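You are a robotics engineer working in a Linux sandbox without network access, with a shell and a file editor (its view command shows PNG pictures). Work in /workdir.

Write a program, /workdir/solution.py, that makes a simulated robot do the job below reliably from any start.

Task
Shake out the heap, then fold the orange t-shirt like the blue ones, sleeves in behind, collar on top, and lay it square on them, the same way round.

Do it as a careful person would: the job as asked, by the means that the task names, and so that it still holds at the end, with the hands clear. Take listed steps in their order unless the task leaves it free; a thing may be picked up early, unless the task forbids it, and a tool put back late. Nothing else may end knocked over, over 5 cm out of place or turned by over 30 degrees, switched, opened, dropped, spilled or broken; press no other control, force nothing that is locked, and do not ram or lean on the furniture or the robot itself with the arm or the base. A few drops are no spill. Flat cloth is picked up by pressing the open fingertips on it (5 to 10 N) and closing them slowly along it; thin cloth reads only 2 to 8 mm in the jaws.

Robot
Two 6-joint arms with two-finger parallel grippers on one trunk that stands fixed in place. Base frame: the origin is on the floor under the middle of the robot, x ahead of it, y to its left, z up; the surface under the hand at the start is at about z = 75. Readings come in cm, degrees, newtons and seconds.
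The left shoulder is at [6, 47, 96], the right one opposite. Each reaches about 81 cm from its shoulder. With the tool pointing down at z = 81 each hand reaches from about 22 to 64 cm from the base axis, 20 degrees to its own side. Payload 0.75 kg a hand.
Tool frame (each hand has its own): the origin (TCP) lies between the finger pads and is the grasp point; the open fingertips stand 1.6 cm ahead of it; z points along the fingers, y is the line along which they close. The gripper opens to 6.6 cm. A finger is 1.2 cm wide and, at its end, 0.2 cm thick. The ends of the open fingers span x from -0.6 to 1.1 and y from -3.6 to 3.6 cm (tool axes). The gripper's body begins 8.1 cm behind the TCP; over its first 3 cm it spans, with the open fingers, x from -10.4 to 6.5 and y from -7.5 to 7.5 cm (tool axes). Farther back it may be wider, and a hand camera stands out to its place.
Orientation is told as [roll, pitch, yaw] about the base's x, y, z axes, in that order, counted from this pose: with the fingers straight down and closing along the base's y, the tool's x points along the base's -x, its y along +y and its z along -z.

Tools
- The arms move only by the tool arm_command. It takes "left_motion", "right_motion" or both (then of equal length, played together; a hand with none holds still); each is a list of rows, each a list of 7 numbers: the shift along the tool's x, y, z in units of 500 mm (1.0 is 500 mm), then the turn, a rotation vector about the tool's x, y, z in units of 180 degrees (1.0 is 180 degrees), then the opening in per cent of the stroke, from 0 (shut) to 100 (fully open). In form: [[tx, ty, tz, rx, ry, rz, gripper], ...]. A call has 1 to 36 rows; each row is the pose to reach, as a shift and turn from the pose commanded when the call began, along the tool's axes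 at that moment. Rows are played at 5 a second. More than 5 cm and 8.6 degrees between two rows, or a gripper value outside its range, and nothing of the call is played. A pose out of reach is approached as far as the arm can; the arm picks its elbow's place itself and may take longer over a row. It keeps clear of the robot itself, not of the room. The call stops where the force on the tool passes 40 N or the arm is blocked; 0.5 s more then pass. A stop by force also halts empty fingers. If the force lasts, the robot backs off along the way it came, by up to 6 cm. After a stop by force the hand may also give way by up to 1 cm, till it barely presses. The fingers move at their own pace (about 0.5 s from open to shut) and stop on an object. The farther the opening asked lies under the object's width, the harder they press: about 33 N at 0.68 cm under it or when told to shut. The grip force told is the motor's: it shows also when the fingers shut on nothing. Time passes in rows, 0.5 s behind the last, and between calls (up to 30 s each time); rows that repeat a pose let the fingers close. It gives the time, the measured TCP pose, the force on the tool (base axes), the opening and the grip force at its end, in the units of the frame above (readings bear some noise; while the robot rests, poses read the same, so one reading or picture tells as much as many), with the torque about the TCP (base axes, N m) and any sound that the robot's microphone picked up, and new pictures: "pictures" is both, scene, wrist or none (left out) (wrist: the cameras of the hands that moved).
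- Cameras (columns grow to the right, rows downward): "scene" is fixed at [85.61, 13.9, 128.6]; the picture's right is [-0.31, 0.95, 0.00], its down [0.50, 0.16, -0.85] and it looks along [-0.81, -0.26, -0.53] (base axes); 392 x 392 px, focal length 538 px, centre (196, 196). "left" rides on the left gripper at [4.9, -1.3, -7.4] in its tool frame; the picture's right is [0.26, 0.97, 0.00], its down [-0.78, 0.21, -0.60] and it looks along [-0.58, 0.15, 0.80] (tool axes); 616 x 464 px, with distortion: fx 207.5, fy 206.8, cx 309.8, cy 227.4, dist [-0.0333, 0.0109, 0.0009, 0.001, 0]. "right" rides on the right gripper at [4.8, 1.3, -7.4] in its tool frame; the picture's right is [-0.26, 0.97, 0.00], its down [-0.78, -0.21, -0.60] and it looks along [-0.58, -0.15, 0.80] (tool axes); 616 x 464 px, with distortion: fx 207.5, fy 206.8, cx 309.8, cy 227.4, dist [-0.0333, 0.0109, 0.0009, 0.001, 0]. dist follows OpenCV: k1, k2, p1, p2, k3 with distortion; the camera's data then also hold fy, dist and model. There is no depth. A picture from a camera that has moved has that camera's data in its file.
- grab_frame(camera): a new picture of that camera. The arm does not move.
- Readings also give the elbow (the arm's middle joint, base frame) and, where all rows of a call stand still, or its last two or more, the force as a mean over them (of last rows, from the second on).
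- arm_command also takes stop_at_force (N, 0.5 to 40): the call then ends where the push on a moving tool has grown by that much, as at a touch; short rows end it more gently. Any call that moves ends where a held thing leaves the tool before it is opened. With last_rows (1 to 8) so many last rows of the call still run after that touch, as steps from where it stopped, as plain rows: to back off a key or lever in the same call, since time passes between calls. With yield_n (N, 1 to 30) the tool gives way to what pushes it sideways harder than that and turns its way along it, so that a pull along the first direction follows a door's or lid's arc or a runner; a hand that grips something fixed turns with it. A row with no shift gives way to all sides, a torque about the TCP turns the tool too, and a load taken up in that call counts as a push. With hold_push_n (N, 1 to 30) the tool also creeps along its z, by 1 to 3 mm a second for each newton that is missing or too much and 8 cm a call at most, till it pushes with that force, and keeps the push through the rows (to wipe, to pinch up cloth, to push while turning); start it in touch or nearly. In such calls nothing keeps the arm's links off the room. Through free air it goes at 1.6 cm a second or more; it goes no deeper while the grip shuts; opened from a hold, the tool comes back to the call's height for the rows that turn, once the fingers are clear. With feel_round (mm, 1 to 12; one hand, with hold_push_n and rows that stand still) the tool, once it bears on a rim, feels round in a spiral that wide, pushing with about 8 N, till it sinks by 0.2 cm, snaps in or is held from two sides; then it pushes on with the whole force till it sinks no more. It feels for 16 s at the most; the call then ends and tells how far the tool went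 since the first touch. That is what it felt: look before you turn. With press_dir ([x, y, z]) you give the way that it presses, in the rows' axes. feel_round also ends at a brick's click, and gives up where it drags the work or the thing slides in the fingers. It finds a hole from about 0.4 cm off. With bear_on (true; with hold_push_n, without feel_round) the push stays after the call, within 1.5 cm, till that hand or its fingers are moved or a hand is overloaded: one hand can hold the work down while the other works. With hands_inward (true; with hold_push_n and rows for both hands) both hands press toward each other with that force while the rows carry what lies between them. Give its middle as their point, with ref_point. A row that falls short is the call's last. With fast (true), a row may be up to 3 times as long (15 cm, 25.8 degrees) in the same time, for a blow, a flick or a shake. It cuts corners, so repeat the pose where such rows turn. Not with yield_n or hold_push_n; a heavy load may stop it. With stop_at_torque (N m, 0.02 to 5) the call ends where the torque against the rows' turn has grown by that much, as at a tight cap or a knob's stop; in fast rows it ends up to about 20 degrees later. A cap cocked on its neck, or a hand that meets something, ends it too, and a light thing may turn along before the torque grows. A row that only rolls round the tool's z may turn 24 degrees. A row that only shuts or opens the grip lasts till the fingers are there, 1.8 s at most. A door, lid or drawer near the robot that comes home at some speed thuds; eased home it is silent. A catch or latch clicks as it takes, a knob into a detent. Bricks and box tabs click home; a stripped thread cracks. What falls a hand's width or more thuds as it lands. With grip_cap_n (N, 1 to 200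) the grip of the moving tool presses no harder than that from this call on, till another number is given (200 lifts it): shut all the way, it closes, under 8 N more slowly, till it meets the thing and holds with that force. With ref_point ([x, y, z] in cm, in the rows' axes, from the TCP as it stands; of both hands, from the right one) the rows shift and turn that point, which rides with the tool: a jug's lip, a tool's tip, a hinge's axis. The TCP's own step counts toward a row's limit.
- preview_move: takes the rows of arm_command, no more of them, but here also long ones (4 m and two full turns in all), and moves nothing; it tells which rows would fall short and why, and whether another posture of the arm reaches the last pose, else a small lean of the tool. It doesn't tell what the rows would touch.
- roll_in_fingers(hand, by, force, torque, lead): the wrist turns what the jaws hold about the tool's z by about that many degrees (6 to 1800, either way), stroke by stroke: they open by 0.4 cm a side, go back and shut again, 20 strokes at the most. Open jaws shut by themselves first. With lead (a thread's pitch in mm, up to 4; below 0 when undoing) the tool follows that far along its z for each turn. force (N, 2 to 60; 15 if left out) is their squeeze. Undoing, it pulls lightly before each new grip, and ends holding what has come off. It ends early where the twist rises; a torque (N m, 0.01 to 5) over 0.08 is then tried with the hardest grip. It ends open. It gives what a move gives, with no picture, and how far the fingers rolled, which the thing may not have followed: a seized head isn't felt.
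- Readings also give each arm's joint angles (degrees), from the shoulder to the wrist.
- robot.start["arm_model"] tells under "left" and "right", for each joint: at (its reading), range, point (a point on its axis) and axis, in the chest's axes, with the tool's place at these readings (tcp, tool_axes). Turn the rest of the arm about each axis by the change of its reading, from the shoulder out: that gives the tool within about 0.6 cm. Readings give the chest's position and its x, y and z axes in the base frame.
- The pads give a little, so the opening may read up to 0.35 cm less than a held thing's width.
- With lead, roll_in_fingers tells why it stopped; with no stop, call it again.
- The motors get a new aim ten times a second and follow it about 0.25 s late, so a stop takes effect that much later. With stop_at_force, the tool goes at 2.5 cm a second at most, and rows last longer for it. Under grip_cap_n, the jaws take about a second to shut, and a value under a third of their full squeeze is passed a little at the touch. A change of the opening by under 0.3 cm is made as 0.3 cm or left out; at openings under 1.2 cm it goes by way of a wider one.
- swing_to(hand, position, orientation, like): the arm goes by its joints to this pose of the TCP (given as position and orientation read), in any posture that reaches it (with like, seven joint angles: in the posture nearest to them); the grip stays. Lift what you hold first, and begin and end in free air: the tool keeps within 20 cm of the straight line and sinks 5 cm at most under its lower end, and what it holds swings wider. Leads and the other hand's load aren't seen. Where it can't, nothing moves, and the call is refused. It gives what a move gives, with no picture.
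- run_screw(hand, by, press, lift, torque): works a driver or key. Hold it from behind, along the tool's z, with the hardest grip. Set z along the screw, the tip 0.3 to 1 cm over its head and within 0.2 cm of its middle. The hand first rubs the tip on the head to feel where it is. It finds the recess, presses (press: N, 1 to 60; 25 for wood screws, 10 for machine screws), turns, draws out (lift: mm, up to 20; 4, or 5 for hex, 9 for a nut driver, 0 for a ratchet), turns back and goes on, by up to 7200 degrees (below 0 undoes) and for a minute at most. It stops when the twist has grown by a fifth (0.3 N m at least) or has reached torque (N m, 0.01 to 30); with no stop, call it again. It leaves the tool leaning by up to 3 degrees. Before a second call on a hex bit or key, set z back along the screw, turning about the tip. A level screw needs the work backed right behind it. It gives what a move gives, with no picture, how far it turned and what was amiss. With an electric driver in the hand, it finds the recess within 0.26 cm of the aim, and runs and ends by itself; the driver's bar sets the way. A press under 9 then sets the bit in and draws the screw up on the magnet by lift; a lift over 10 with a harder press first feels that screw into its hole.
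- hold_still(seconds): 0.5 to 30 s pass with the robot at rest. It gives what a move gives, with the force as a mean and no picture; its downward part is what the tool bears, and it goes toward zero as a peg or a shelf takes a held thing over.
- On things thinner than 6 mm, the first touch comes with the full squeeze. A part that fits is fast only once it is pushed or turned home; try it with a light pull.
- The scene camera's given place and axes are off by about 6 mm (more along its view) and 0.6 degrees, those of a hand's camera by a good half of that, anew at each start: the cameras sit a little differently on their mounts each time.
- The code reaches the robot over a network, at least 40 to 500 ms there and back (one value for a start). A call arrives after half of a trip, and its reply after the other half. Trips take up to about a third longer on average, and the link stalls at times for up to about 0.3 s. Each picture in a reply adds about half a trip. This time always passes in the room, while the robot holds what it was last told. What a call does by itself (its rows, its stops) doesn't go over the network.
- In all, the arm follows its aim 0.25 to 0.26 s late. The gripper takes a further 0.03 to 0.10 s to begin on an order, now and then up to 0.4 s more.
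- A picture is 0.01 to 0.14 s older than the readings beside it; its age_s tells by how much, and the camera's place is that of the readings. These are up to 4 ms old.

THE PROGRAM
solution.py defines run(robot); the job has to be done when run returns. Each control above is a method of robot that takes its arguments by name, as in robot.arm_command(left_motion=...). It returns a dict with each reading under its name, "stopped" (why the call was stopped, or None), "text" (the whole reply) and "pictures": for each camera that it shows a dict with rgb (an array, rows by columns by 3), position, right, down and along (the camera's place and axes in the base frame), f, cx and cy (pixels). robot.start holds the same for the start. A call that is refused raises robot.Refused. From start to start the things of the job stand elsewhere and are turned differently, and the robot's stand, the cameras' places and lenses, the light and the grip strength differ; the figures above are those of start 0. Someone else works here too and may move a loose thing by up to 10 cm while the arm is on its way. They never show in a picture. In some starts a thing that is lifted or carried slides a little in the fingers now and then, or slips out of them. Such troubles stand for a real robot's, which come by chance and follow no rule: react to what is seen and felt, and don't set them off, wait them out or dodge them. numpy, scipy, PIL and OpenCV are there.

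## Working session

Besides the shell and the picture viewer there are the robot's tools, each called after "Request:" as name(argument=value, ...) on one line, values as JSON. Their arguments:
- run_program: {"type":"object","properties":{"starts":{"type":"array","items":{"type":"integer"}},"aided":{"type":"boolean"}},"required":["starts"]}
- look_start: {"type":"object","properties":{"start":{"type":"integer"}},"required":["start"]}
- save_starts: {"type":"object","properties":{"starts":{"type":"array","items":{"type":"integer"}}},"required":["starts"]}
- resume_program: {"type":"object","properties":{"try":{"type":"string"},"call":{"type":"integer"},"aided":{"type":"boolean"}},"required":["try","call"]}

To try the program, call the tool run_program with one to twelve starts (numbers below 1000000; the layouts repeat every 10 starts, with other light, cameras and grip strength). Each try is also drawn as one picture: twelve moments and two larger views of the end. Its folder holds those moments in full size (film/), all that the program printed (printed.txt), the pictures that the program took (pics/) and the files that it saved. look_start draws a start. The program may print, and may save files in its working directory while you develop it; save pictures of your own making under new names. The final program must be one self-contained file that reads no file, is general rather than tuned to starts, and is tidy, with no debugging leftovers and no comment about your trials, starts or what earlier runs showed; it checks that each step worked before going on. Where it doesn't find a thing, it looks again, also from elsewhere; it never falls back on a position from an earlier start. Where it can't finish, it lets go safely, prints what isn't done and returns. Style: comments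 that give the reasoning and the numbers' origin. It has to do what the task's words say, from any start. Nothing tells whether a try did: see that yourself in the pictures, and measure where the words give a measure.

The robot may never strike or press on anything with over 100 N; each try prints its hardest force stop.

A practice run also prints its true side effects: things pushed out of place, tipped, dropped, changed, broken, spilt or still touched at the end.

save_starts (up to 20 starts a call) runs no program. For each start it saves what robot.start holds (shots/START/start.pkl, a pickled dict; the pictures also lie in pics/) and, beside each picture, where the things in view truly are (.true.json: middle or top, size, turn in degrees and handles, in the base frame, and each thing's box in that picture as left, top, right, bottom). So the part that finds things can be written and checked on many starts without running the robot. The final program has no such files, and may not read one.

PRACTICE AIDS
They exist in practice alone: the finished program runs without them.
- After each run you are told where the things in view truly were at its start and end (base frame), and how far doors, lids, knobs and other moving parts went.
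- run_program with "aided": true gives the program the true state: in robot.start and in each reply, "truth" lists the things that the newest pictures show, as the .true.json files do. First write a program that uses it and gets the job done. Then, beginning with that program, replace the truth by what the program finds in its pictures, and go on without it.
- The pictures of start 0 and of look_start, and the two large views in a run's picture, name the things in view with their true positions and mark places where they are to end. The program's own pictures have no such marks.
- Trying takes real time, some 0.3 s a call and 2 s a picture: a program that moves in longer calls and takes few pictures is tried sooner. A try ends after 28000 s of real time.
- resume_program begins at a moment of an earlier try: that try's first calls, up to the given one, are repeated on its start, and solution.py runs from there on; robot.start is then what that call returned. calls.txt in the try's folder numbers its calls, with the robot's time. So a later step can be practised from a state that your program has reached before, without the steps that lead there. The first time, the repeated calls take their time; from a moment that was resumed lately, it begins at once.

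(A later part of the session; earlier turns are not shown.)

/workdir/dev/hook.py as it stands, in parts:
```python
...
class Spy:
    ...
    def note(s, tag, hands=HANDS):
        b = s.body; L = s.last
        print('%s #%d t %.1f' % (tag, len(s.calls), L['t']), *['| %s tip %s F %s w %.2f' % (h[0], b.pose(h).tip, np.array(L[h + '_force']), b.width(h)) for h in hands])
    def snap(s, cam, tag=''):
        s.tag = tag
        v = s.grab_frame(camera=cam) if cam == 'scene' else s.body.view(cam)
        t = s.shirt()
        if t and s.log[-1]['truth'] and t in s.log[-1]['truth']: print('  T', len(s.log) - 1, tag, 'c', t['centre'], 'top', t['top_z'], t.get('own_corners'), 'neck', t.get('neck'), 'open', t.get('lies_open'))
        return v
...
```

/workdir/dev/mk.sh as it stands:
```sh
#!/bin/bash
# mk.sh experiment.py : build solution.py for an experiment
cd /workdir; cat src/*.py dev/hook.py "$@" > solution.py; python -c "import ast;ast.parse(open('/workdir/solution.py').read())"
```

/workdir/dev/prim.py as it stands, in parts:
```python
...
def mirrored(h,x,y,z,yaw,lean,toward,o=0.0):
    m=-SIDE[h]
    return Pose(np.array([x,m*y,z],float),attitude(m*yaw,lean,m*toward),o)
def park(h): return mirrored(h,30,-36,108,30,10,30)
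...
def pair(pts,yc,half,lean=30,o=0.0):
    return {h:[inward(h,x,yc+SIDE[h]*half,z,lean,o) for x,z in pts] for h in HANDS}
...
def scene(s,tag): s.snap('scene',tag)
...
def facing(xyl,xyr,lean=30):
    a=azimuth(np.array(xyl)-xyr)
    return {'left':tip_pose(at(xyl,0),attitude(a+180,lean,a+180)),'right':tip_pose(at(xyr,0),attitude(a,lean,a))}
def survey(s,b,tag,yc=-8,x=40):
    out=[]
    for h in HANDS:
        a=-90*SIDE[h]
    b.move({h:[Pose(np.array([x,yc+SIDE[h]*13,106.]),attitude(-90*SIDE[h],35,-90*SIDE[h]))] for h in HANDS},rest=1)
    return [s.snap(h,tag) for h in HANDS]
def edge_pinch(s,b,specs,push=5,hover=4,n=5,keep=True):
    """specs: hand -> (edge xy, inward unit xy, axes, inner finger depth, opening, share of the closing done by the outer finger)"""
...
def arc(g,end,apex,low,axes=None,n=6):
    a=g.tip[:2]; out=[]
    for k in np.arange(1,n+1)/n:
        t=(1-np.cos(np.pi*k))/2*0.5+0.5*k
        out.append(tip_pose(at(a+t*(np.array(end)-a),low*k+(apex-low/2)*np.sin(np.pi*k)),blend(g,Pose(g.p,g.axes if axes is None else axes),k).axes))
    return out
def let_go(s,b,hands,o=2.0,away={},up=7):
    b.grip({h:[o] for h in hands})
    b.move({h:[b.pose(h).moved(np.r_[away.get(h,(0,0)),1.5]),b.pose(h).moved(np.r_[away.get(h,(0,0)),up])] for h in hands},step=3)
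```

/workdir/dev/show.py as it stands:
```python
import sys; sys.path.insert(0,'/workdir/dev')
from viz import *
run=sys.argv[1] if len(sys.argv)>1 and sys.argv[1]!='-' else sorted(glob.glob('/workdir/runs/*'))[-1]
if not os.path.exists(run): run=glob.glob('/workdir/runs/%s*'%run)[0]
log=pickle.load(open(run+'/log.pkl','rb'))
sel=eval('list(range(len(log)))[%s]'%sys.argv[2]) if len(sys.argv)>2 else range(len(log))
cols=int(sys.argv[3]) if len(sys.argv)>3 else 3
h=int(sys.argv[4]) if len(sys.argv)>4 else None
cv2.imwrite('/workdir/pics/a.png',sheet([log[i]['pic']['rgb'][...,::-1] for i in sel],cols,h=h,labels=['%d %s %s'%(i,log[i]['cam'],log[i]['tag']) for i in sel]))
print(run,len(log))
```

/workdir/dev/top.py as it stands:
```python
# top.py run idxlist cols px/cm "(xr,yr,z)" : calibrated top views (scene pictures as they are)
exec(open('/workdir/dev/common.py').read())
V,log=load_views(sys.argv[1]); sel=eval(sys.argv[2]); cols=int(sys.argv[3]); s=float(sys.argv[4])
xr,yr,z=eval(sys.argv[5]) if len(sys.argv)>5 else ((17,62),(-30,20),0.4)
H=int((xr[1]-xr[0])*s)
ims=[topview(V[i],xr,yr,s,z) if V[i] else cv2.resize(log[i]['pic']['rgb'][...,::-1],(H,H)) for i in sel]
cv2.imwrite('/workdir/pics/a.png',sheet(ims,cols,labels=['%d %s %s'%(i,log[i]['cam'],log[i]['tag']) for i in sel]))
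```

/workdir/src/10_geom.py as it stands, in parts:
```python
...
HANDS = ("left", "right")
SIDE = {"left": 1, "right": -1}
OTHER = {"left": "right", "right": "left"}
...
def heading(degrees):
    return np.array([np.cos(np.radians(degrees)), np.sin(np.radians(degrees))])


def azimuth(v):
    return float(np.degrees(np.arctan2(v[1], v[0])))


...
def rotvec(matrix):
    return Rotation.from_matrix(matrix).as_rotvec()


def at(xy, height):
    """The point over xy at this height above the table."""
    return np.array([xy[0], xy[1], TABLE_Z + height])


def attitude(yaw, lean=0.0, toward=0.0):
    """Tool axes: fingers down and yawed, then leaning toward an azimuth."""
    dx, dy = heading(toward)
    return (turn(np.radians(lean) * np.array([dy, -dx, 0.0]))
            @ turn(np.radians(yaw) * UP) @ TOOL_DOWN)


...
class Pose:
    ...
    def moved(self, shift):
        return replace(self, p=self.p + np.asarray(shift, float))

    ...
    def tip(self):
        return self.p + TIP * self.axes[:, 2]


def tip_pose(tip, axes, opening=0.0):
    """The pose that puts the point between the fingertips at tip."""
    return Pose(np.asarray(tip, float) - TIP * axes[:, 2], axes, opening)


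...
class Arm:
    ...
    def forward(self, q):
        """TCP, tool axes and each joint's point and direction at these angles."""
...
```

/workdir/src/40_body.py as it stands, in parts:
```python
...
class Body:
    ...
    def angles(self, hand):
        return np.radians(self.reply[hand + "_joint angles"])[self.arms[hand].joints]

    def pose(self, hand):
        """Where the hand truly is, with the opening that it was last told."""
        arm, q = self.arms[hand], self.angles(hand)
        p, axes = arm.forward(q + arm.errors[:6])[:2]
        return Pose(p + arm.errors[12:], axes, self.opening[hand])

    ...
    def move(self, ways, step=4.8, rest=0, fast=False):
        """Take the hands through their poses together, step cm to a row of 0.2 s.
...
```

Request:
resume_program(try="runs/013_start3", call=78, aided=true)

```text
start 3: the program ran to its end; ended at 166 s after 28 calls; force stops 0; side effects: none; picture: runs/014_start3/film.png
truly, at the start (base frame, cm): orange t-shirt middle [33.4, -1.8, 77.1], its own corners (two of the hem, then the upper outer ends) [[28.3, -10.4, 75.2], [33.1, -8.3, 77.1], [43.6, -8.6, 75.3], [28.6, 6.9, 75.1]], the middle of its top edge [42.4, -3.7, 75.8], 27% lying open; folded blue t-shirt middle [32.2, -45.6, 78.0], turned -82.0 degrees; test button middle [55.0, 12.0, 77.0], slid to -0.0 (shut 0.0, open 0.3); folded blue t-shirt middle [32.2, -46.1, 76.0], turned -85.0 degrees; battery tester middle [59.0, 12.0, 76.5], turned -90.0 degrees; screwdriver middle [49.2, 26.3, 75.8], turned -70.0 degrees; artificial plant middle [53.3, -61.6, 78.1], turned -129.0 degrees; charger switch middle [65.0, 29.4, 77.9], slid to 0.0 (shut 0.0, open 1.4); tub lid middle [80.8, -49.4, 85.4], turned -90.0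 degrees; rechargeable battery middle [72.9, 13.4, 75.9], turned -84.0 degrees; battery charger middle [68.0, 27.0, 76.9], turned -90.0 degrees; green box lid middle [74.7, 13.0, 77.8], turned to -0.0 degrees (shut 0.0, open 115.0)
truly, at the end (base frame, cm): orange t-shirt middle [43.1, -8.6, 75.8], its own corners (two of the hem, then the upper outer ends) [[24.3, -13.4, 77.3], [30.2, 2.0, 75.2], [49.1, -14.7, 78.0], [50.2, -3.5, 76.0]], the middle of its top edge [58.6, -10.0, 75.2], 54% lying open; test button middle [55.0, 12.0, 77.0], slid to -0.0 (shut 0.0, open 0.3); battery tester middle [59.0, 12.0, 76.5], turned -90.0 degrees; folded blue t-shirt middle [32.2, -45.6, 78.0], turned -82.0 degrees; folded blue t-shirt middle [32.2, -46.1, 76.0], turned -85.0 degrees
truly, parts that move: test button slides from 0 (shut) to 3 (open) mm: -0 at the start, -0 to -0 on the way, -0 at the end; charger switch slides from 0 (shut) to 14 (open) mm: 0 at the start, 0 to 0 on the way, 0 at the end; green box lid turns from 0 (shut) to 115 (open) degrees: -0 at the start, -0 to -0 on the way, -0 at the end
pushed #4 t 134.0 | r tip [ 48.48 -28.45  75.33] F [-4.3 -2.2 11.3] w 3.39
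shut #5 t 135.8 | r tip [ 48.6  -27.93  75.34] F [-6.6 -4.1 11.5] w 0.23
folded #7 t 140.0 | l tip [ 29.75  35.77 106.67] F [ 2.  -0.5  1.3] w 0.00 | r tip [50.09 -5.74 77.76] F [-10.   -9.1   2.4] w 0.23
  T 0 held c [43.3, -6.6, 75.7] top 78.6 [[24.3, -13.1, 77.2], [28.4, 1.2, 75.2], [50.9, 8.9, 76.3], [50.2, -6.0, 78.1]] neck [58.5, -10.3, 75.2] open 0.71
  T 1 sleeve c [43.3, -6.6, 75.6] top 77.8 [[24.3, -13.4, 77.3], [28.4, 1.2, 75.2], [50.9, 8.9, 76.3], [50.2, -3.8, 76.5]] neck [58.5, -10.3, 75.2] open 0.72
  T 2 sleeve c [43.3, -6.6, 75.6] top 77.8 [[24.3, -13.4, 77.3], [28.4, 1.2, 75.2], [50.9, 8.9, 76.3], [50.2, -3.8, 76.5]] neck [58.5, -10.3, 75.2] open 0.72
  T 3 sleeve c [43.3, -6.6, 75.6] top 77.8 [[24.3, -13.4, 77.3], [28.4, 1.2, 75.2], [50.9, 8.9, 76.3], [50.2, -3.8, 76.5]] neck [58.5, -10.3, 75.2] open 0.72
pushed #18 t 154.2 | l tip [49.73  8.89 75.22] F [-8.2  6.3  6.9] w 3.43
shut #19 t 156.0 | l tip [49.86  8.24 75.21] F [-7.1  8.1  6.8] w 0.27
folded #21 t 160.2 | l tip [ 48.48 -11.2   78.71] F [-0.4 -1.   1.9] w 0.27 | r tip [ 30.21 -36.07 106.63] F [2.7 0.5 1.4] w 0.00
  T 4 held c [43.2, -8.6, 75.9] top 80.4 [[24.3, -13.4, 77.3], [30.3, 1.9, 75.2], [48.5, -10.6, 79.9], [50.1, -3.7, 76.3]] neck [58.6, -10.1, 75.2] open 0.54
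  T 5 sleeve c [43.1, -8.6, 75.8] top 78.8 [[24.3, -13.4, 77.3], [30.2, 2.0, 75.2], [49.1, -14.7, 78.0], [50.2, -3.5, 76.0]] neck [58.6, -10.0, 75.2] open 0.54
  T 6 sleeve c [43.1, -8.6, 75.8] top 78.8 [[24.3, -13.4, 77.3], [30.2, 2.0, 75.2], [49.1, -14.7, 78.0], [50.2, -3.5, 76.0]] neck [58.6, -10.0, 75.2] open 0.54
  T 7 sleeve c [43.1, -8.6, 75.8] top 78.8 [[24.3, -13.4, 77.3], [30.2, 2.0, 75.2], [49.1, -14.7, 78.0], [50.2, -3.5, 76.0]] neck [58.6, -10.0, 75.2] open 0.54
real 111 s, robot 165.4 s, 28 calls, 8 pictures
```

```bash
cd /workdir; rm pics/a.png; python dev/top.py 014 [0,1,2,3,4,5,6,7] 4 8.5 "((18,63),(-32,13),0.8)"
```

```text
(no output)
```

View /workdir/pics/a.png

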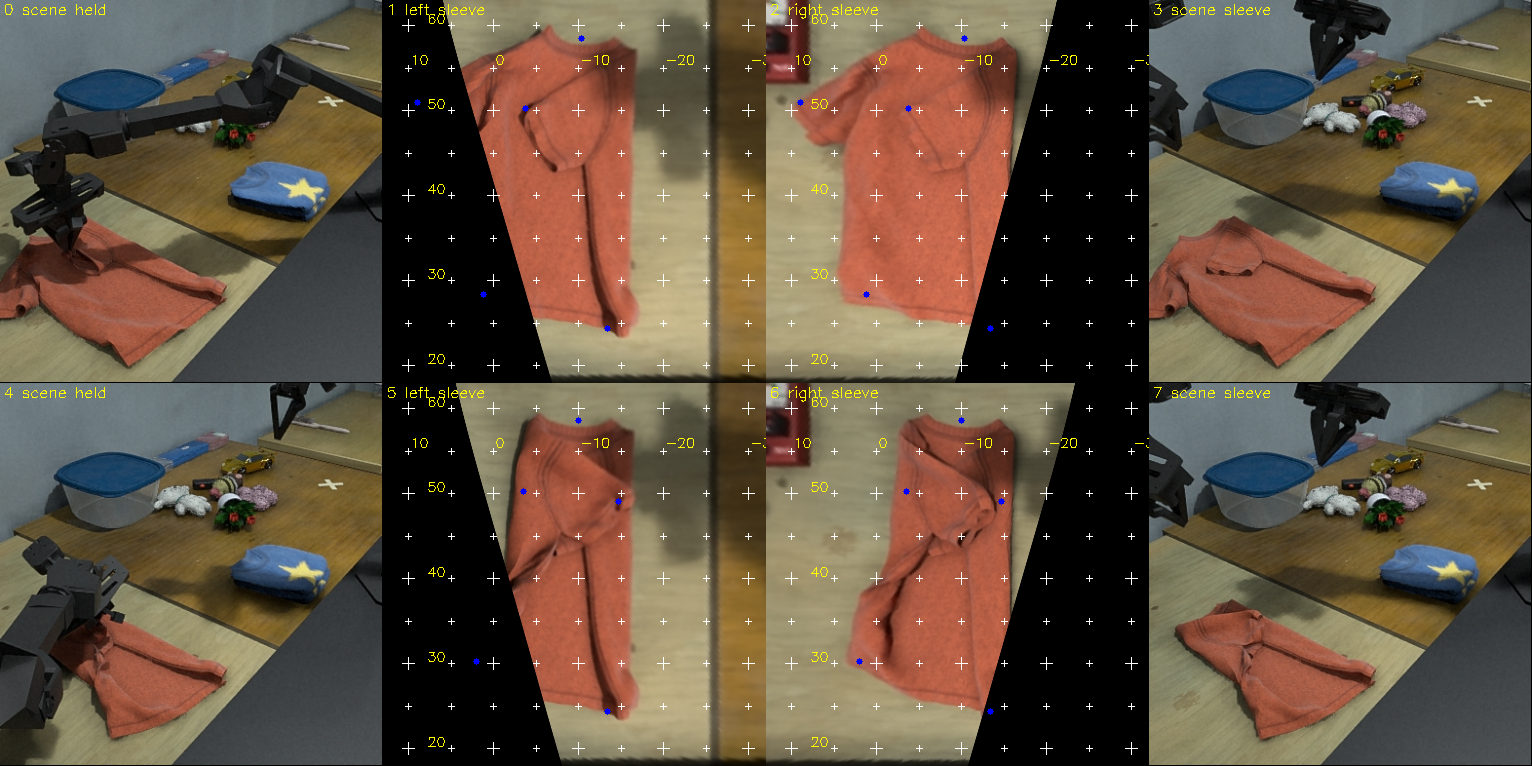

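```bash
cd /workdir; cat > dev/x6.py <<'EOF'
CAL='/workdir/runs/010_start3/cal.pkl'
def experiment(s,b):
    o=np.array([44,-8.7]); U=heading(-4); V=heading(86); w=7.7
    h='left'; c=(31,3.4); d=-V
    b.move({OTHER[h]:[park(OTHER[h])]})
    g=edge_pinch(s,b,{h:(c,d,attitude(-4,5,-4),2.0,3.2,0.7)},keep=False)[h]
    end=np.array([30.5,-5.0])
    b.move({h:[g.moved((0,0,2.5))]})
    b.move({h:arc(g,end,4,1.5,n=4)},step=2,rest=1); s.note('folded'); scene(s,'held')
    let_go(s,b,[h],2.0,{h:d*1.5})
    survey(s,b,'hem',-9,36); scene(s,'hem')
EOF
dev/mk.sh dev/prim.py dev/x6.py; python dev/fake.py 3 | cut -c1-200 | grep -v '^  T' | tail -1
```

```text
real 0 s, robot 14.0 s, 14 calls, 4 pictures
```

Request:
resume_program(try="runs/014_start3", call=106, aided=true)

```text
start 3: the program ran to its end; ended at 185 s after 14 calls; force stops 0; side effects: none; picture: runs/015_start3/film.png
truly, at the start (base frame, cm): orange t-shirt middle [33.4, -1.8, 77.1], its own corners (two of the hem, then the upper outer ends) [[28.3, -10.4, 75.2], [33.1, -8.3, 77.1], [43.6, -8.6, 75.3], [28.6, 6.9, 75.1]], the middle of its top edge [42.4, -3.7, 75.8], 27% lying open; folded blue t-shirt middle [32.2, -45.6, 78.0], turned -82.0 degrees; test button middle [55.0, 12.0, 77.0], slid to -0.0 (shut 0.0, open 0.3); folded blue t-shirt middle [32.2, -46.1, 76.0], turned -85.0 degrees; battery tester middle [59.0, 12.0, 76.5], turned -90.0 degrees; screwdriver middle [49.2, 26.3, 75.8], turned -70.0 degrees; artificial plant middle [53.3, -61.6, 78.1], turned -129.0 degrees; charger switch middle [65.0, 29.4, 77.9], slid to 0.0 (shut 0.0, open 1.4); tub lid middle [80.8, -49.4, 85.4], turned -90.0 degrees; rechargeable battery middle [72.9, 13.4, 75.9], turned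 -84.0 degrees; battery charger middle [68.0, 27.0, 76.9], turned -90.0 degrees; green box lid middle [74.7, 13.0, 77.8], turned to -0.0 degrees (shut 0.0, open 115.0)
truly, at the end (base frame, cm): orange t-shirt middle [43.1, -8.7, 75.8], its own corners (two of the hem, then the upper outer ends) [[24.3, -12.9, 77.4], [29.5, -3.9, 76.3], [49.2, -14.8, 77.7], [50.2, -3.5, 75.9]], the middle of its top edge [58.6, -10.0, 75.2], 52% lying open; test button middle [55.0, 12.0, 77.0], slid to -0.0 (shut 0.0, open 0.3); folded blue t-shirt middle [32.2, -45.6, 78.0], turned -82.0 degrees; folded blue t-shirt middle [32.2, -46.1, 76.0], turned -85.0 degrees; battery tester middle [59.0, 12.0, 76.5], turned -90.0 degrees
truly, parts that move: test button slides from 0 (shut) to 3 (open) mm: -0 at the start, -0 to -0 on the way, -0 at the end; charger switch slides from 0 (shut) to 14 (open) mm: 0 at the start, 0 to 0 on the way, 0 at the end; green box lid turns from 0 (shut) to 115 (open) degrees: -0 at the start, -0 to -0 on the way, -0 at the end
pushed #4 t 173.8 | l tip [31.15  2.91 75.14] F [-2.   4.6  8.8] w 3.16
shut #5 t 175.6 | l tip [31.18  2.39 75.09] F [-4.5  7.6 10.9] w 0.23
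folded #7 t 178.9 | l tip [30.64 -5.07 77.78] F [-4.1 10.   0.4] w 0.23 | r tip [ 30.54 -35.79 106.3 ] F [2.7 0.4 0.7] w 0.00
  T 0 held c [43.1, -8.7, 75.8] top 79.1 [[24.3, -12.9, 77.4], [30.0, -4.2, 77.5], [49.2, -14.8, 77.7], [50.2, -3.5, 75.9]] neck [58.6, -10.0, 75.2] open 0.52
  T 1 hem c [43.1, -8.7, 75.8] top 78.8 [[24.3, -12.9, 77.4], [29.5, -3.9, 76.3], [49.2, -14.8, 77.7], [50.2, -3.5, 75.9]] neck [58.6, -10.0, 75.2] open 0.52
  T 2 hem c [43.1, -8.7, 75.8] top 78.8 [[24.3, -12.9, 77.4], [29.5, -3.9, 76.3], [49.2, -14.8, 77.7], [50.2, -3.5, 75.9]] neck [58.6, -10.0, 75.2] open 0.52
  T 3 hem c [43.1, -8.7, 75.8] top 78.8 [[24.3, -12.9, 77.4], [29.5, -3.9, 76.3], [49.2, -14.8, 77.7], [50.2, -3.5, 75.9]] neck [58.6, -10.0, 75.2] open 0.52
real 37 s, robot 184.5 s, 14 calls, 4 pictures
```

```bash
cd /workdir; rm pics/a.png; python dev/top.py 015 [0,1,2,3] 4 8.5 "((18,63),(-32,13),0.8)"
```

```text
(no output)
```

View /workdir/pics/a.png

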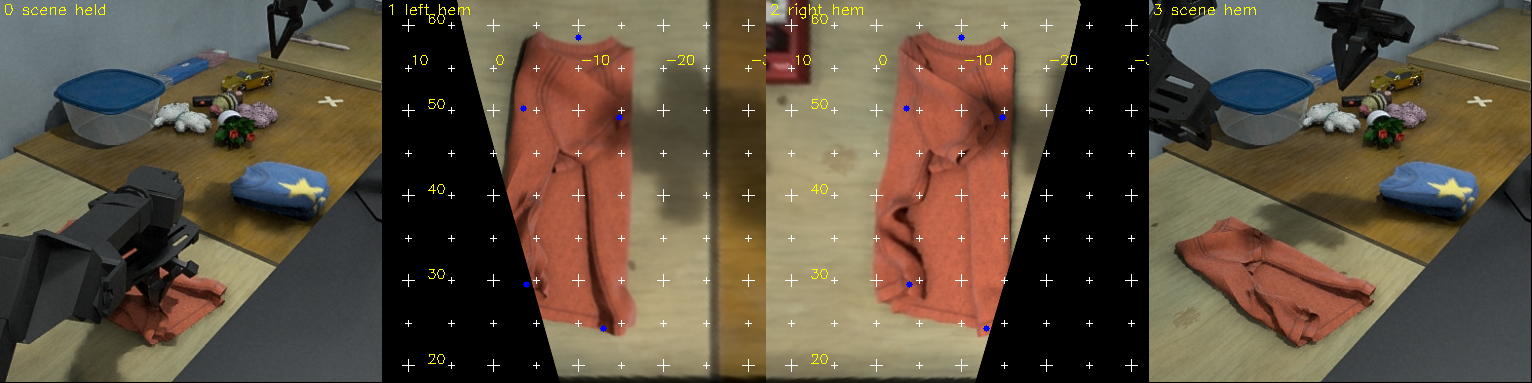

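```bash
cd /workdir; cat > dev/x7.py <<'EOF'
CAL='/workdir/runs/010_start3/cal.pkl'
def experiment(s,b):
    L=np.array([26.3,-2.6]); R=np.array([24.0,-14.4]); F=facing(L,R,35); d=heading(azimuth(L-R)-90)
    g=edge_pinch(s,b,{'left':(L,d,F['left'].axes,2.6,3.4,0.7),'right':(R,d,F['right'].axes,2.6,3.4,0.7)},keep=False)
    b.move({h:[p.moved((0,0,3))] for h,p in g.items()}); s.note('up')
    E=facing((52.5,-3.6),(53.5,-15.2),35)
    b.move({h:arc(g[h],E[h].tip[:2],11,3.0,E[h].axes) for h in HANDS},step=3,rest=1); s.note('folded'); scene(s,'held')
    let_go(s,b,HANDS,2.0,{h:(1.5,0) for h in HANDS})
    survey(s,b,'half',-9,42); scene(s,'half')
EOF
dev/mk.sh dev/prim.py dev/x7.py; python dev/fake.py 3 | cut -c1-200 | grep -v '^  T' | tail -1
```

```text
real 0 s, robot 15.1 s, 13 calls, 4 pictures
```

Request:
resume_program(try="runs/015_start3", call=120, aided=true)

```text
start 3: the program crashed; ended at 188 s after 2 calls; force stops 0; side effects: bear tee is still touched; picture: runs/016_start3/film.png
truly, at the start (base frame, cm): orange t-shirt middle [33.4, -1.8, 77.1], its own corners (two of the hem, then the upper outer ends) [[28.3, -10.4, 75.2], [33.1, -8.3, 77.1], [43.6, -8.6, 75.3], [28.6, 6.9, 75.1]], the middle of its top edge [42.4, -3.7, 75.8], 27% lying open; folded blue t-shirt middle [32.2, -45.6, 78.0], turned -82.0 degrees; test button middle [55.0, 12.0, 77.0], slid to -0.0 (shut 0.0, open 0.3); folded blue t-shirt middle [32.2, -46.1, 76.0], turned -85.0 degrees; battery tester middle [59.0, 12.0, 76.5], turned -90.0 degrees; screwdriver middle [49.2, 26.3, 75.8], turned -70.0 degrees; artificial plant middle [53.3, -61.6, 78.1], turned -129.0 degrees; charger switch middle [65.0, 29.4, 77.9], slid to 0.0 (shut 0.0, open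 1.4); tub lid middle [80.8, -49.4, 85.4], turned -90.0 degrees; rechargeable battery middle [72.9, 13.4, 75.9], turned -84.0 degrees; battery charger middle [68.0, 27.0, 76.9], turned -90.0 degrees; green box lid middle [74.7, 13.0, 77.8], turned to -0.0 degrees (shut 0.0, open 115.0)
truly, at the end (base frame, cm): orange t-shirt middle [43.1, -8.7, 75.8], its own corners (two of the hem, then the upper outer ends) [[24.2, -13.0, 77.3], [29.3, -3.7, 76.1], [49.2, -14.8, 77.7], [50.2, -3.5, 76.0]], the middle of its top edge [58.6, -10.0, 75.2], 52% lying open; folded blue t-shirt middle [32.2, -45.6, 78.0], turned -82.0 degrees; folded blue t-shirt middle [32.2, -46.1, 76.0], turned -85.0 degrees; battery tester middle [59.0, 12.0, 76.5], turned -90.0 degrees; screwdriver middle [49.2, 26.3, 75.8], turned -70.0 degrees
truly, parts that move: test button slides from 0 (shut) to 3 (open) mm: -0 at the start, -0 to -0 on the way, -0 at the end; charger switch slides from 0 (shut) to 14 (open) mm: 0 at the start, 0 to 0 on the way, 0 at the end; green box lid turns from 0 (shut) to 115 (open) degrees: -0 at the start, -0 to -0 on the way, -0 at the end
  TEXT 2 ["right hand out of reach, approached as far as the arm can: row 2 (row 2: the arm would meet the robot's body; short by 1.6 cm and 1.0 degrees)"]
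real 3 s, robot 188.3 s, 2 calls, 0 pictures
Traceback (most recent call last):
  File "solution.py", line 548, in run
    try: experiment(s, b)
         ~~~~~~~~~~^^^^^^
  File "solution.py", line 644, in experiment
    g=edge_pinch(s,b,{'left':(L,d,F['left'].axes,2.6,3.4,0.7),'right':(R,d,F['right'].axes,2.6,3.4,0.7)},keep=False)
  File "solution.py", line 622, in edge_pinch
    b.move({h:[p.moved((0,0,1.0))] for h,p in P.items()},step=2.5)
    ~~~~~~^^^^^^^^^^^^^^^^^^^^^^^^^^^^^^^^^^^^^^^^^^^^^^^^^^^^^^^^
  File "solution.py", line 486, in move
    self.play({hand: poses + poses[-1:] * rest for hand, poses in rows.items()},
    ~~~~~~~~~^^^^^^^^^^^^^^^^^^^^^^^^^^^^^^^^^^^^^^^^^^^^^^^^^^^^^^^^^^^^^^^^^^^
  File "solution.py", line 477, in play
    raise Trouble(f"a move was cut short ({self.reply['stopped'] or 'out of reach'})")
<run_path>.Trouble: a move was cut short (out of reach)
```

```bash
cd /workdir; rm pics/a.png; python dev/top.py 016 [0,1,2,3] 4 11 "((28,63),(-27,8),1.5)"
```

```text
Traceback (most recent call last):
  File "/workdir/dev/top.py", line 6, in <module>
    ims=[topview(V[i],xr,yr,s,z) if V[i] else cv2.resize(log[i]['pic']['rgb'][...,::-1],(H,H)) for i in sel]
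                                    ~^^^
IndexError: list index out of range
```

View /workdir/pics/a.png

```text
The path /workdir/pics/a.png does not exist. Please provide a valid path.
```

```bash
cd /workdir; cat > dev/x8.py <<'EOF'
CAL=None
import re
def prev(s,b,ways):
    kw={}
    for h,way in ways.items():
        p0,a0=b.arms[h].forward(b.angles(h))[:2]
        kw[h+'_motion']=[np.r_[a0.T@(p.p-p0)/50,rotvec(a0.T@p.axes)/np.pi,100*p.opening/6.6].tolist() for p in way]
    r=s.r.preview_move(**kw); return r
def first(t):
    m=re.search(r'row (\d+): ([^;)]*)',t); return (int(m.group(1)),m.group(2)[:30]) if m else None
def experiment(s,b):
    b.move({'left':[park('left')],'right':[mirrored('right',36,-10,95,90,0,0)]})
    xs=np.arange(32,17,-0.5)
    r=prev(s,b,{'right':[tip_pose(at((x,-10),0),attitude(90,35,90),3.4) for x in xs]}); print({k:v for k,v in r.items()})
    for z in (0,2):
      for yaw,lean,tw in [(0,0,0),(45,0,0),(90,0,0),(135,0,0),(180,0,0),(90,15,90),(90,25,90),(90,35,90),(90,45,90),(75,35,75),(105,35,105),(120,35,120),(135,35,135),(45,35,45),(0,20,0),(0,10,0),(90,35,105),(90,35,120),(180,20,180)]:
        r=prev(s,b,{'right':[tip_pose(at((x,-10),z),attitude(yaw,lean,tw),3.4) for x in xs]}); f=first(r['text'])
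        print(z,yaw,lean,tw,(xs[f[0]-1],f[1]) if f else None)
    b.move(pair([(40,12)],0,14,30))
    hs=np.arange(12,1,-0.5)
    for az,lean in [(90,0),(90,15),(90,25),(90,35),(90,45),(60,35),(45,35),(120,35),(0,0),(180,0)]:
        r=prev(s,b,{h:[tip_pose(at((40,SIDE[h]*k),2),attitude(-SIDE[h]*az,lean,-SIDE[h]*az),3.4) for k in hs] for h in HANDS}); f=first(r['text'])
        print('pair',az,lean,(2*hs[f[0]-1],f[1]) if f else None)
EOF
dev/mk.sh dev/prim.py dev/x8.py
```

```text
(no output)
```

Request:
run_program(starts=[0])

```text
start 0: the program ran to its end; ended at 8 s after 51 calls; force stops 0; side effects: none; picture: runs/017_start0/film.png
truly, at the start (base frame, cm): orange t-shirt middle [41.2, -8.8, 77.1], its own corners (two of the hem, then the upper outer ends) [[38.5, -18.5, 75.2], [42.6, -15.2, 77.1], [52.8, -12.7, 75.3], [34.2, -1.7, 75.1]], the middle of its top edge [50.3, -8.3, 75.8], 27% lying open; screwdriver middle [59.2, 26.3, 75.8], turned -70.0 degrees; test button middle [65.0, 12.0, 77.0], slid to -0.0 (shut 0.0, open 0.3); folded blue t-shirt middle [42.1, -44.4, 78.0], turned -102.0 degrees; battery tester middle [69.0, 12.0, 76.5], turned -90.0 degrees; folded blue t-shirt middle [41.6, -46.0, 76.0], turned -105.0 degrees; charger switch middle [75.0, 29.4, 77.9], slid to 0.0 (shut 0.0, open 1.4); duster middle [59.0, 48.0, 75.3], its own corners [[50.4, 54.5, 75.1], [50.4, 53.9, 75.3], [50.8, 54.0, 75.4], [51.2, 54.3, 75.6]], 27% lying open
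truly, at the end (base frame, cm): orange t-shirt middle [41.2, -8.8, 77.1], its own corners (two of the hem, then the upper outer ends) [[38.5, -18.5, 75.2], [42.6, -15.2, 77.1], [52.8, -12.7, 75.3], [34.2, -1.7, 75.1]], the middle of its top edge [50.3, -8.3, 75.8], 27% lying open; screwdriver middle [59.2, 26.3, 75.8], turned -70.0 degrees; test button middle [65.0, 12.0, 77.0], slid to -0.0 (shut 0.0, open 0.3); battery tester middle [69.0, 12.0, 76.5], turned -90.0 degrees; charger switch middle [75.0, 29.4, 77.9], slid to 0.0 (shut 0.0, open 1.4); duster middle [59.0, 48.0, 75.3], its own corners [[50.4, 54.5, 75.1], [50.4, 53.9, 75.3], [50.8, 54.0, 75.4], [51.2, 54.3, 75.6]], 27% lying open; battery charger middle [78.0, 27.0, 76.9], turned -90.0 degrees; rechargeable battery middle [83.0, 13.4, 75.9], turned -84.0 degrees
truly, parts that move: test button slides from 0 (shut) to 3 (open) mm: -0 at the start, -0 to -0 on the way, -0 at the end; charger switch slides from 0 (shut) to 14 (open) mm: 0 at the start, 0 to 0 on the way, 0 at the end
ould meet the robot's")
0 180 0 0 (np.float64(20.0), "the arm would meet the robot's")
0 90 15 90 (np.float64(19.5), "the arm would meet the robot's")
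0 90 25 90 (np.float64(24.5), "the arm would meet the robot's")
0 90 35 90 (np.float64(24.5), "the arm would meet the robot's")
0 90 45 90 (np.float64(24.5), "the arm would meet the robot's")
0 75 35 75 (np.float64(26.0), "the arm would meet the robot's")
0 105 35 105 (np.float64(23.0), "the arm would meet the robot's")
0 120 35 120 (np.float64(21.5), "the arm would meet the robot's")
0 135 35 135 (np.float64(19.5), "the arm would meet the robot's")
0 45 35 45 (np.float64(32.0), "the arm can't take that pose f")
0 0 20 0 (np.float64(26.5), "the arm would meet the robot's")
0 0 10 0 (np.float64(24.5), "the arm would meet the robot's")
0 90 35 105 (np.float64(23.0), "the arm would meet the robot's")
0 90 35 120 (np.float64(20.0), "the arm would meet the robot's")
0 180 20 180 (np.float64(17.5), "the arm would meet the robot's")
2 0 0 0 (np.float64(19.5), "the arm would meet the robot's")
2 45 0 0 (np.float64(20.5), "the arm would meet the robot's")
2 90 0 0 (np.float64(19.5), "the arm would meet the robot's")
2 135 0 0 (np.float64(20.5), "the arm would meet the robot's")
2 180 0 0 (np.float64(19.5), "the arm would meet the robot's")
2 90 15 90 (np.float64(19.5), "the arm would meet the robot's")
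2 90 25 90 (np.float64(19.5), "the arm would meet the robot's")
2 90 35 90 (np.float64(19.5), "the arm would meet the robot's")
2 90 45 90 (np.float64(24.5), "the arm would meet the robot's")
2 75 35 75 (np.float64(22.0), "the arm would meet the robot's")
2 105 35 105 (np.float64(19.0), "the arm would meet the robot's")
2 120 35 120 (np.float64(18.5), "the arm would meet the robot's")
2 135 35 135 (np.float64(18.0), "the arm would meet the robot's")
2 45 35 45 (np.float64(32.0), "the arm can't take that pose f")
2 0 20 0 (np.float64(22.0), "the arm would meet the robot's")
2 0 10 0 (np.float64(21.0), "the arm would meet the robot's")
2 90 35 105 (np.float64(18.5), "the arm would meet the robot's")
2 90 35 120 (np.float64(18.0), "the arm would meet the robot's")
2 180 20 180 (np.float64(17.5), "the arm would meet the robot's")
pair 90 0 (np.float64(13.0), 'the arm would meet the other a')
pair 90 15 None
pair 90 25 None
pair 90 35 None
pair 90 45 None
pair 60 35 None
pair 45 35 (np.float64(24.0), "the arm can't take that pose f")
pair 120 35 None
pair 0 0 None
pair 180 0 None
real 14 s, robot 7.0 s, 2 calls, 0 pictures
```

```bash
cd /workdir; cat > dev/x7.py <<'EOF'
CAL='/workdir/runs/010_start3/cal.pkl'
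def experiment(s,b):
    L=np.array([26.5,-2.0]); R=np.array([24.0,-15.0])
    g=edge_pinch(s,b,{'left':(L,heading(-30),attitude(-120,30,-120),2.6,3.4,0.7),'right':(R,heading(25),attitude(115,30,115),2.6,3.4,0.7)},keep=False)
    b.move({h:[p.moved((0,0,3))] for h,p in g.items()}); s.note('up')
    E={'left':((52.5,-4.0),attitude(-60,35,-60)),'right':((53.5,-15.2),attitude(65,30,65))}
    b.move({h:arc(g[h],E[h][0],11,3.0,E[h][1]) for h in HANDS},step=3,rest=1); s.note('folded'); scene(s,'held')
    let_go(s,b,HANDS,2.0,{h:(1.5,0) for h in HANDS})
    survey(s,b,'half',-9,42); scene(s,'half')
EOF
dev/mk.sh dev/prim.py dev/x7.py; python dev/fake.py 3 | cut -c1-200 | grep -v '^  T' | tail -1; head -c 1500 runs/017_start0/printed.txt
```

```text
real 0 s, robot 15.5 s, 13 calls, 4 pictures
{'stopped': None, 'text': "right hand would fall short: row 16, 17, 18, 19, 20, 21, 22, 23, 24, 25, 26, 27, 28, 29, 30 (row 16: the arm would meet the robot's body; short by 0.7 cm and 0.0 degrees; no clear posture reaches the last pose from here)", 'right hand would fall short': "row 16, 17, 18, 19, 20, 21, 22, 23, 24, 25, 26, 27, 28, 29, 30 (row 16: the arm would meet the robot's body; short by 0.7 cm and 0.0 degrees; no clear posture reaches the last pose from here)", 'pictures': {}}
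0 0 0 0 (np.float64(20.0), "the arm would meet the robot's")
0 45 0 0 (np.float64(21.0), "the arm would meet the robot's")
0 90 0 0 (np.float64(20.0), "the arm would meet the robot's")
0 135 0 0 (np.float64(21.0), "the arm would meet the robot's")
0 180 0 0 (np.float64(20.0), "the arm would meet the robot's")
0 90 15 90 (np.float64(19.5), "the arm would meet the robot's")
0 90 25 90 (np.float64(24.5), "the arm would meet the robot's")
0 90 35 90 (np.float64(24.5), "the arm would meet the robot's")
0 90 45 90 (np.float64(24.5), "the arm would meet the robot's")
0 75 35 75 (np.float64(26.0), "the arm would meet the robot's")
0 105 35 105 (np.float64(23.0), "the arm would meet the robot's")
0 120 35 120 (np.float64(21.5), "the arm would meet the robot's")
0 135 35 135 (np.float64(19.5), "the arm would meet the robot's")
0 45 35 45 (np.float64(32.0), "the arm can't take that pose f")
0 0 20 0 (np.float64(26.5), "the arm would meet the robot's")
0 0 10 0 (np.float64(24.5), "the arm would meet the r
```

Request:
resume_program(try="runs/015_start3", call=120, aided=true)

```text
start 3: the program crashed; ended at 194 s after 6 calls; force stops 0; side effects: bear tee is still touched; picture: runs/018_start3/film.png
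truly, at the start (base frame, cm): orange t-shirt middle [33.4, -1.8, 77.1], its own corners (two of the hem, then the upper outer ends) [[28.3, -10.4, 75.2], [33.1, -8.3, 77.1], [43.6, -8.6, 75.3], [28.6, 6.9, 75.1]], the middle of its top edge [42.4, -3.7, 75.8], 27% lying open; folded blue t-shirt middle [32.2, -45.6, 78.0], turned -82.0 degrees; test button middle [55.0, 12.0, 77.0], slid to -0.0 (shut 0.0, open 0.3); folded blue t-shirt middle [32.2, -46.1, 76.0], turned -85.0 degrees; battery tester middle [59.0, 12.0, 76.5], turned -90.0 degrees; screwdriver middle [49.2, 26.3, 75.8], turned -70.0 degrees; artificial plant middle [53.3, -61.6, 78.1], turned -129.0 degrees; charger switch middle [65.0, 29.4, 77.9], slid to 0.0 (shut 0.0, open 1.4); tub lid middle [80.8, -49.4, 85.4], turned -90.0 degrees; rechargeable battery middle [72.9, 13.4, 75.9], turned -84.0 degrees; battery charger middle [68.0, 27.0, 76.9], turned -90.0 degrees; green box lid middle [74.7, 13.0, 77.8], turned to -0.0 degrees (shut 0.0, open 115.0)
truly, at the end (base frame, cm): orange t-shirt middle [42.5, -9.1, 76.0], its own corners (two of the hem, then the upper outer ends) [[29.9, -13.9, 81.5], [28.1, -5.4, 76.4], [48.5, -15.0, 77.5], [49.5, -3.7, 75.9]], the middle of its top edge [57.9, -10.4, 75.2], 48% lying open; folded blue t-shirt middle [32.2, -45.6, 78.0], turned -82.0 degrees; battery tester middle [59.0, 12.0, 76.5], turned -90.0 degrees; folded blue t-shirt middle [32.2, -46.1, 76.0], turned -85.0 degrees; rechargeable battery middle [72.9, 13.4, 75.9], turned -84.0 degrees; green box lid middle [74.7, 13.0, 77.8], turned to -0.0 degrees (shut 0.0, open 115.0)
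truly, parts that move: test button slides from 0 (shut) to 3 (open) mm: -0 at the start, -0 to -0 on the way, -0 at the end; charger switch slides from 0 (shut) to 14 (open) mm: 0 at the start, 0 to 0 on the way, 0 at the end; green box lid turns from 0 (shut) to 115 (open) degrees: -0 at the start, -0 to -0 on the way, -0 at the end
pushed #3 t 189.7 | l tip [27.38 -3.03 75.63] F [-2.2  6.   7.7] w 3.39 | r tip [ 24.78 -14.37  75.7 ] F [-2.6 -5.  11. ] w 3.35
shut #4 t 191.6 | l tip [27.71 -3.69 75.75] F [-3.6  5.8  8.5] w 0.00 | r tip [ 25.14 -14.13  75.68] F [-4.  -4.3  9.8] w 0.20
up #5 t 192.4 | l tip [27.38 -2.57 76.13] F [ 3.4 -5.1 -3. ] w 0.00 | r tip [ 25.09 -14.81  76.81] F [-0.1  1.3 -3.4] w 0.20
  TEXT 6 ['stopped in row 4 (left hand): the held thing left the tool; the commanded pose is now the measured one']
real 22 s, robot 194.3 s, 6 calls, 0 pictures
Traceback (most recent call last):
  File "solution.py", line 548, in run
    try: experiment(s, b)
         ~~~~~~~~~~^^^^^^
  File "solution.py", line 647, in experiment
    b.move({h:arc(g[h],E[h][0],11,3.0,E[h][1]) for h in HANDS},step=3,rest=1); s.note('folded'); scene(s,'held')
    ~~~~~~^^^^^^^^^^^^^^^^^^^^^^^^^^^^^^^^^^^^^^^^^^^^^^^^^^^^^^^^^^^^^^^^^^^
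  File "solution.py", line 486, in move
    self.play({hand: poses + poses[-1:] * rest for hand, poses in rows.items()},
    ~~~~~~~~~^^^^^^^^^^^^^^^^^^^^^^^^^^^^^^^^^^^^^^^^^^^^^^^^^^^^^^^^^^^^^^^^^^^
  File "solution.py", line 477, in play
    raise Trouble(f"a move was cut short ({self.reply['stopped'] or 'out of reach'})")
<run_path>.Trouble: a move was cut short (stopped in row 4 (left hand): the held thing left the tool; the commanded pose is now the measured one)
```

```bash
cd /workdir; rm -f pics/a.png; python dev/top.py 018 [0,1,2,3] 4 11 "((28,63),(-27,8),1.5)"
```

```text
Traceback (most recent call last):
  File "/workdir/dev/top.py", line 6, in <module>
    ims=[topview(V[i],xr,yr,s,z) if V[i] else cv2.resize(log[i]['pic']['rgb'][...,::-1],(H,H)) for i in sel]
                                    ~^^^
IndexError: list index out of range
```

View /workdir/pics/a.png

```text
The path /workdir/pics/a.png does not exist. Please provide a valid path.
```

```bash
cd /workdir; cat > dev/x9.py <<'EOF'
CAL='/workdir/runs/010_start3/cal.pkl'
def experiment(s,b):
    print(s.start['text'])
    for h in HANDS: s.snap(h,'up')
    scene(s,'up')
    b.move({h:[b.pose(h).moved((0.5,0,2.5))] for h in HANDS}); s.note('up')
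    for h in HANDS: s.snap(h,'up')
    scene(s,'up')
EOF
dev/mk.sh dev/prim.py dev/x9.py
```

```text
(no output)
```

Request:
resume_program(try="runs/018_start3", call=125, aided=true)

```text
start 3: the program crashed; ended at 195 s after 4 calls; force stops 0; side effects: bear tee is still touched; picture: runs/019_start3/film.png
truly, at the start (base frame, cm): orange t-shirt middle [33.4, -1.8, 77.1], its own corners (two of the hem, then the upper outer ends) [[28.3, -10.4, 75.2], [33.1, -8.3, 77.1], [43.6, -8.6, 75.3], [28.6, 6.9, 75.1]], the middle of its top edge [42.4, -3.7, 75.8], 27% lying open; folded blue t-shirt middle [32.2, -45.6, 78.0], turned -82.0 degrees; test button middle [55.0, 12.0, 77.0], slid to -0.0 (shut 0.0, open 0.3); folded blue t-shirt middle [32.2, -46.1, 76.0], turned -85.0 degrees; battery tester middle [59.0, 12.0, 76.5], turned -90.0 degrees; screwdriver middle [49.2, 26.3, 75.8], turned -70.0 degrees; artificial plant middle [53.3, -61.6, 78.1], turned -129.0 degrees; charger switch middle [65.0, 29.4, 77.9], slid to 0.0 (shut 0.0, open 1.4); tub lid middle [80.8, -49.4, 85.4], turned -90.0 degrees; rechargeable battery middle [72.9, 13.4, 75.9], turned -84.0 degrees; battery charger middle [68.0, 27.0, 76.9], turned -90.0 degrees; green box lid middle [74.7, 13.0, 77.8], turned to -0.0 degrees (shut 0.0, open 115.0)
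truly, at the end (base frame, cm): orange t-shirt middle [42.3, -9.0, 75.9], its own corners (two of the hem, then the upper outer ends) [[25.3, -14.9, 79.7], [27.8, -4.7, 76.2], [48.4, -15.0, 77.6], [49.5, -3.7, 75.9]], the middle of its top edge [57.9, -10.4, 75.2], 51% lying open; test button middle [55.0, 12.0, 77.0], slid to -0.0 (shut 0.0, open 0.3); folded blue t-shirt middle [32.2, -45.6, 78.0], turned -82.0 degrees; folded blue t-shirt middle [32.2, -46.1, 76.0], turned -85.0 degrees; tester spring middle [57.6, 14.5, 77.5], slid to -0.0 (shut 0.0, open 0.3); battery tester middle [59.0, 12.0, 76.5], turned -90.0 degrees
truly, parts that move: test button slides from 0 (shut) to 3 (open) mm: -0 at the start, -0 to -0 on the way, -0 at the end; charger switch slides from 0 (shut) to 14 (open) mm: 0 at the start, 0 to 0 on the way, 0 at the end; green box lid turns from 0 (shut) to 115 (open) degrees: -0 at the start, -0 to -0 on the way, -0 at the end; tester spring slides from 0 (shut) to 3 (open) mm: -0 at the start, -0 to -0 on the way, -0 at the end
77.8]
left_orientation: [0.1, -29.3, -120.0]
left_force: [3.8, -5.5, -3.2]
left_torque: [0.0, -0.03, 0.01]
left_gripper_width: 0.0
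left_grip_force: 26.1
left_joint angles: [56.3, 43.6, 0.0, 84.2, 38.3, 44.9, -89.6]
left_elbow: [19.9, 26.22, 113.59]
right_position: [25.77, -15.85, 77.9]
right_orientation: [2.6, -27.8, 110.9]
right_force: [0.6, 0.7, -3.7]
right_torque: [0.03, 0.0, 0.01]
right_gripper_width: 0.2
right_grip_force: 32.9
right_joint angles: [43.6, 23.4, 0.0, 125.1, 52.4, 34.3, -112.9]
right_elbow: [18.6, -35.01, 121.19]
left joints allow a turn about the tool's z of: [80.0, -260.0]
right joints allow a turn about the tool's z of: [280.0, -60.0]
chest position: [-0.01, -0.0, 95.99]
chest axes: [[1.0, 0.0, 0.0], [0.0, 1.0, 0.0], [0.0, 0.0, 1.0]]
  T 0 up c [42.3, -8.9, 75.8] top 78.8 [[24.9, -14.6, 77.3], [27.9, -4.1, 76.1], [48.4, -15.0, 77.6], [49.5, -3.7, 75.9]] neck [57.9, -10.4, 75.2] open 0.52
  T 1 up c [42.3, -8.9, 75.8] top 78.8 [[24.9, -14.6, 77.4], [27.9, -4.2, 76.1], [48.4, -15.0, 77.6], [49.5, -3.7, 75.9]] neck [57.9, -10.4, 75.2] open 0.52
  T 2 up c [42.3, -8.9, 75.8] top 78.8 [[24.9, -14.6, 77.4], [27.9, -4.2, 76.1], [48.4, -15.0, 77.6], [49.5, -3.7, 75.9]] neck [57.9, -10.4, 75.2] open 0.52
  TEXT 4 ['stopped in row 1 (left hand): the held thing left the tool; the commanded pose is now the measured one']
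real 13 s, robot 194.6 s, 4 calls, 3 pictures
Traceback (most recent call last):
  File "solution.py", line 548, in run
    try: experiment(s, b)
         ~~~~~~~~~~^^^^^^
  File "solution.py", line 646, in experiment
    b.move({h:[b.pose(h).moved((0.5,0,2.5))] for h in HANDS}); s.note('up')
    ~~~~~~^^^^^^^^^^^^^^^^^^^^^^^^^^^^^^^^^^^^^^^^^^^^^^^^^^^
  File "solution.py", line 486, in move
    self.play({hand: poses + poses[-1:] * rest for hand, poses in rows.items()},
    ~~~~~~~~~^^^^^^^^^^^^^^^^^^^^^^^^^^^^^^^^^^^^^^^^^^^^^^^^^^^^^^^^^^^^^^^^^^^
  File "solution.py", line 477, in play
    raise Trouble(f"a move was cut short ({self.reply['stopped'] or 'out of reach'})")
<run_path>.Trouble: a move was cut short (stopped in row 1 (left hand): the held thing left the tool; the commanded pose is now the measured one)
```

```bash
cd /workdir; rm -f pics/a.png; python dev/show.py 019 0:6 3 400
```

```text
/workdir/runs/019_start3 3
```

View /workdir/pics/a.png

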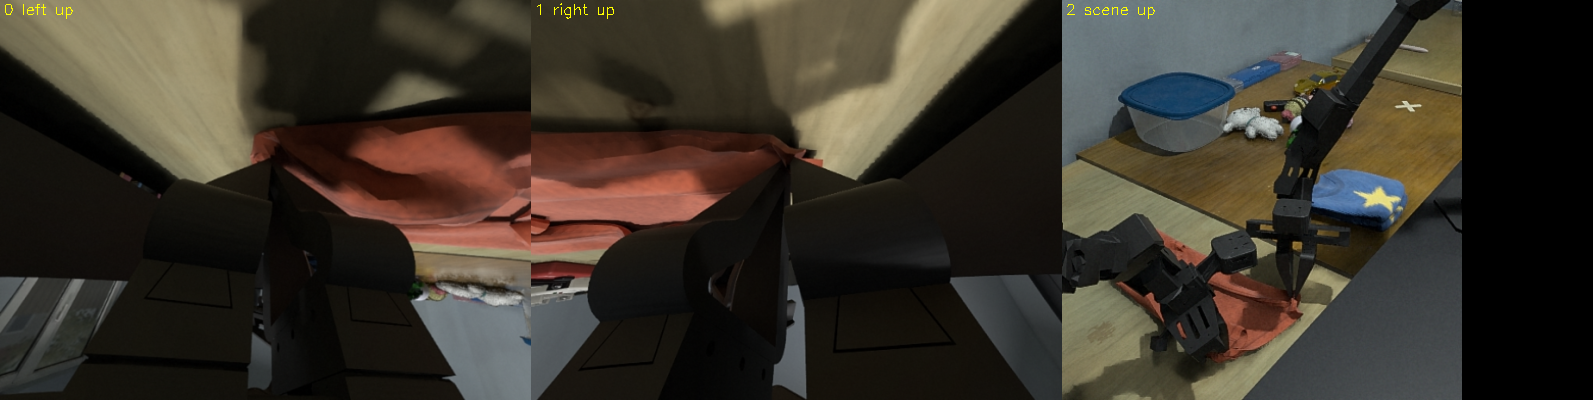

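```bash
cd /workdir; cat > dev/x7.py <<'EOF'
CAL='/workdir/runs/010_start3/cal.pkl'
def experiment(s,b):
    L=np.array([26.3,-1.8]); R=np.array([24.0,-15.0])
    g=edge_pinch(s,b,{'left':(L,heading(-20),attitude(-110,25,-110),4.0,5.0,0.8),'right':(R,heading(20),attitude(110,25,110),4.0,5.0,0.8)},keep=False,n=7)
    b.move({h:[p.moved((0,0,4))] for h,p in g.items()}); s.note('up')
    for h in HANDS: s.snap(h,'up')
    E={'left':((51.5,-4.0),attitude(-60,35,-60)),'right':((52.5,-15.2),attitude(65,30,65))}
    b.move({h:arc(g[h],E[h][0],10,3.0,E[h][1]) for h in HANDS},step=3,rest=1); s.note('folded'); scene(s,'held')
    let_go(s,b,HANDS,2.5,{h:(1.5,0) for h in HANDS})
    survey(s,b,'half',-9,42); scene(s,'half')
EOF
dev/mk.sh dev/prim.py dev/x7.py; python dev/fake.py 3 | cut -c1-200 | grep -v '^  T' | tail -1
```

```text
real 0 s, robot 15.1 s, 15 calls, 6 pictures
```

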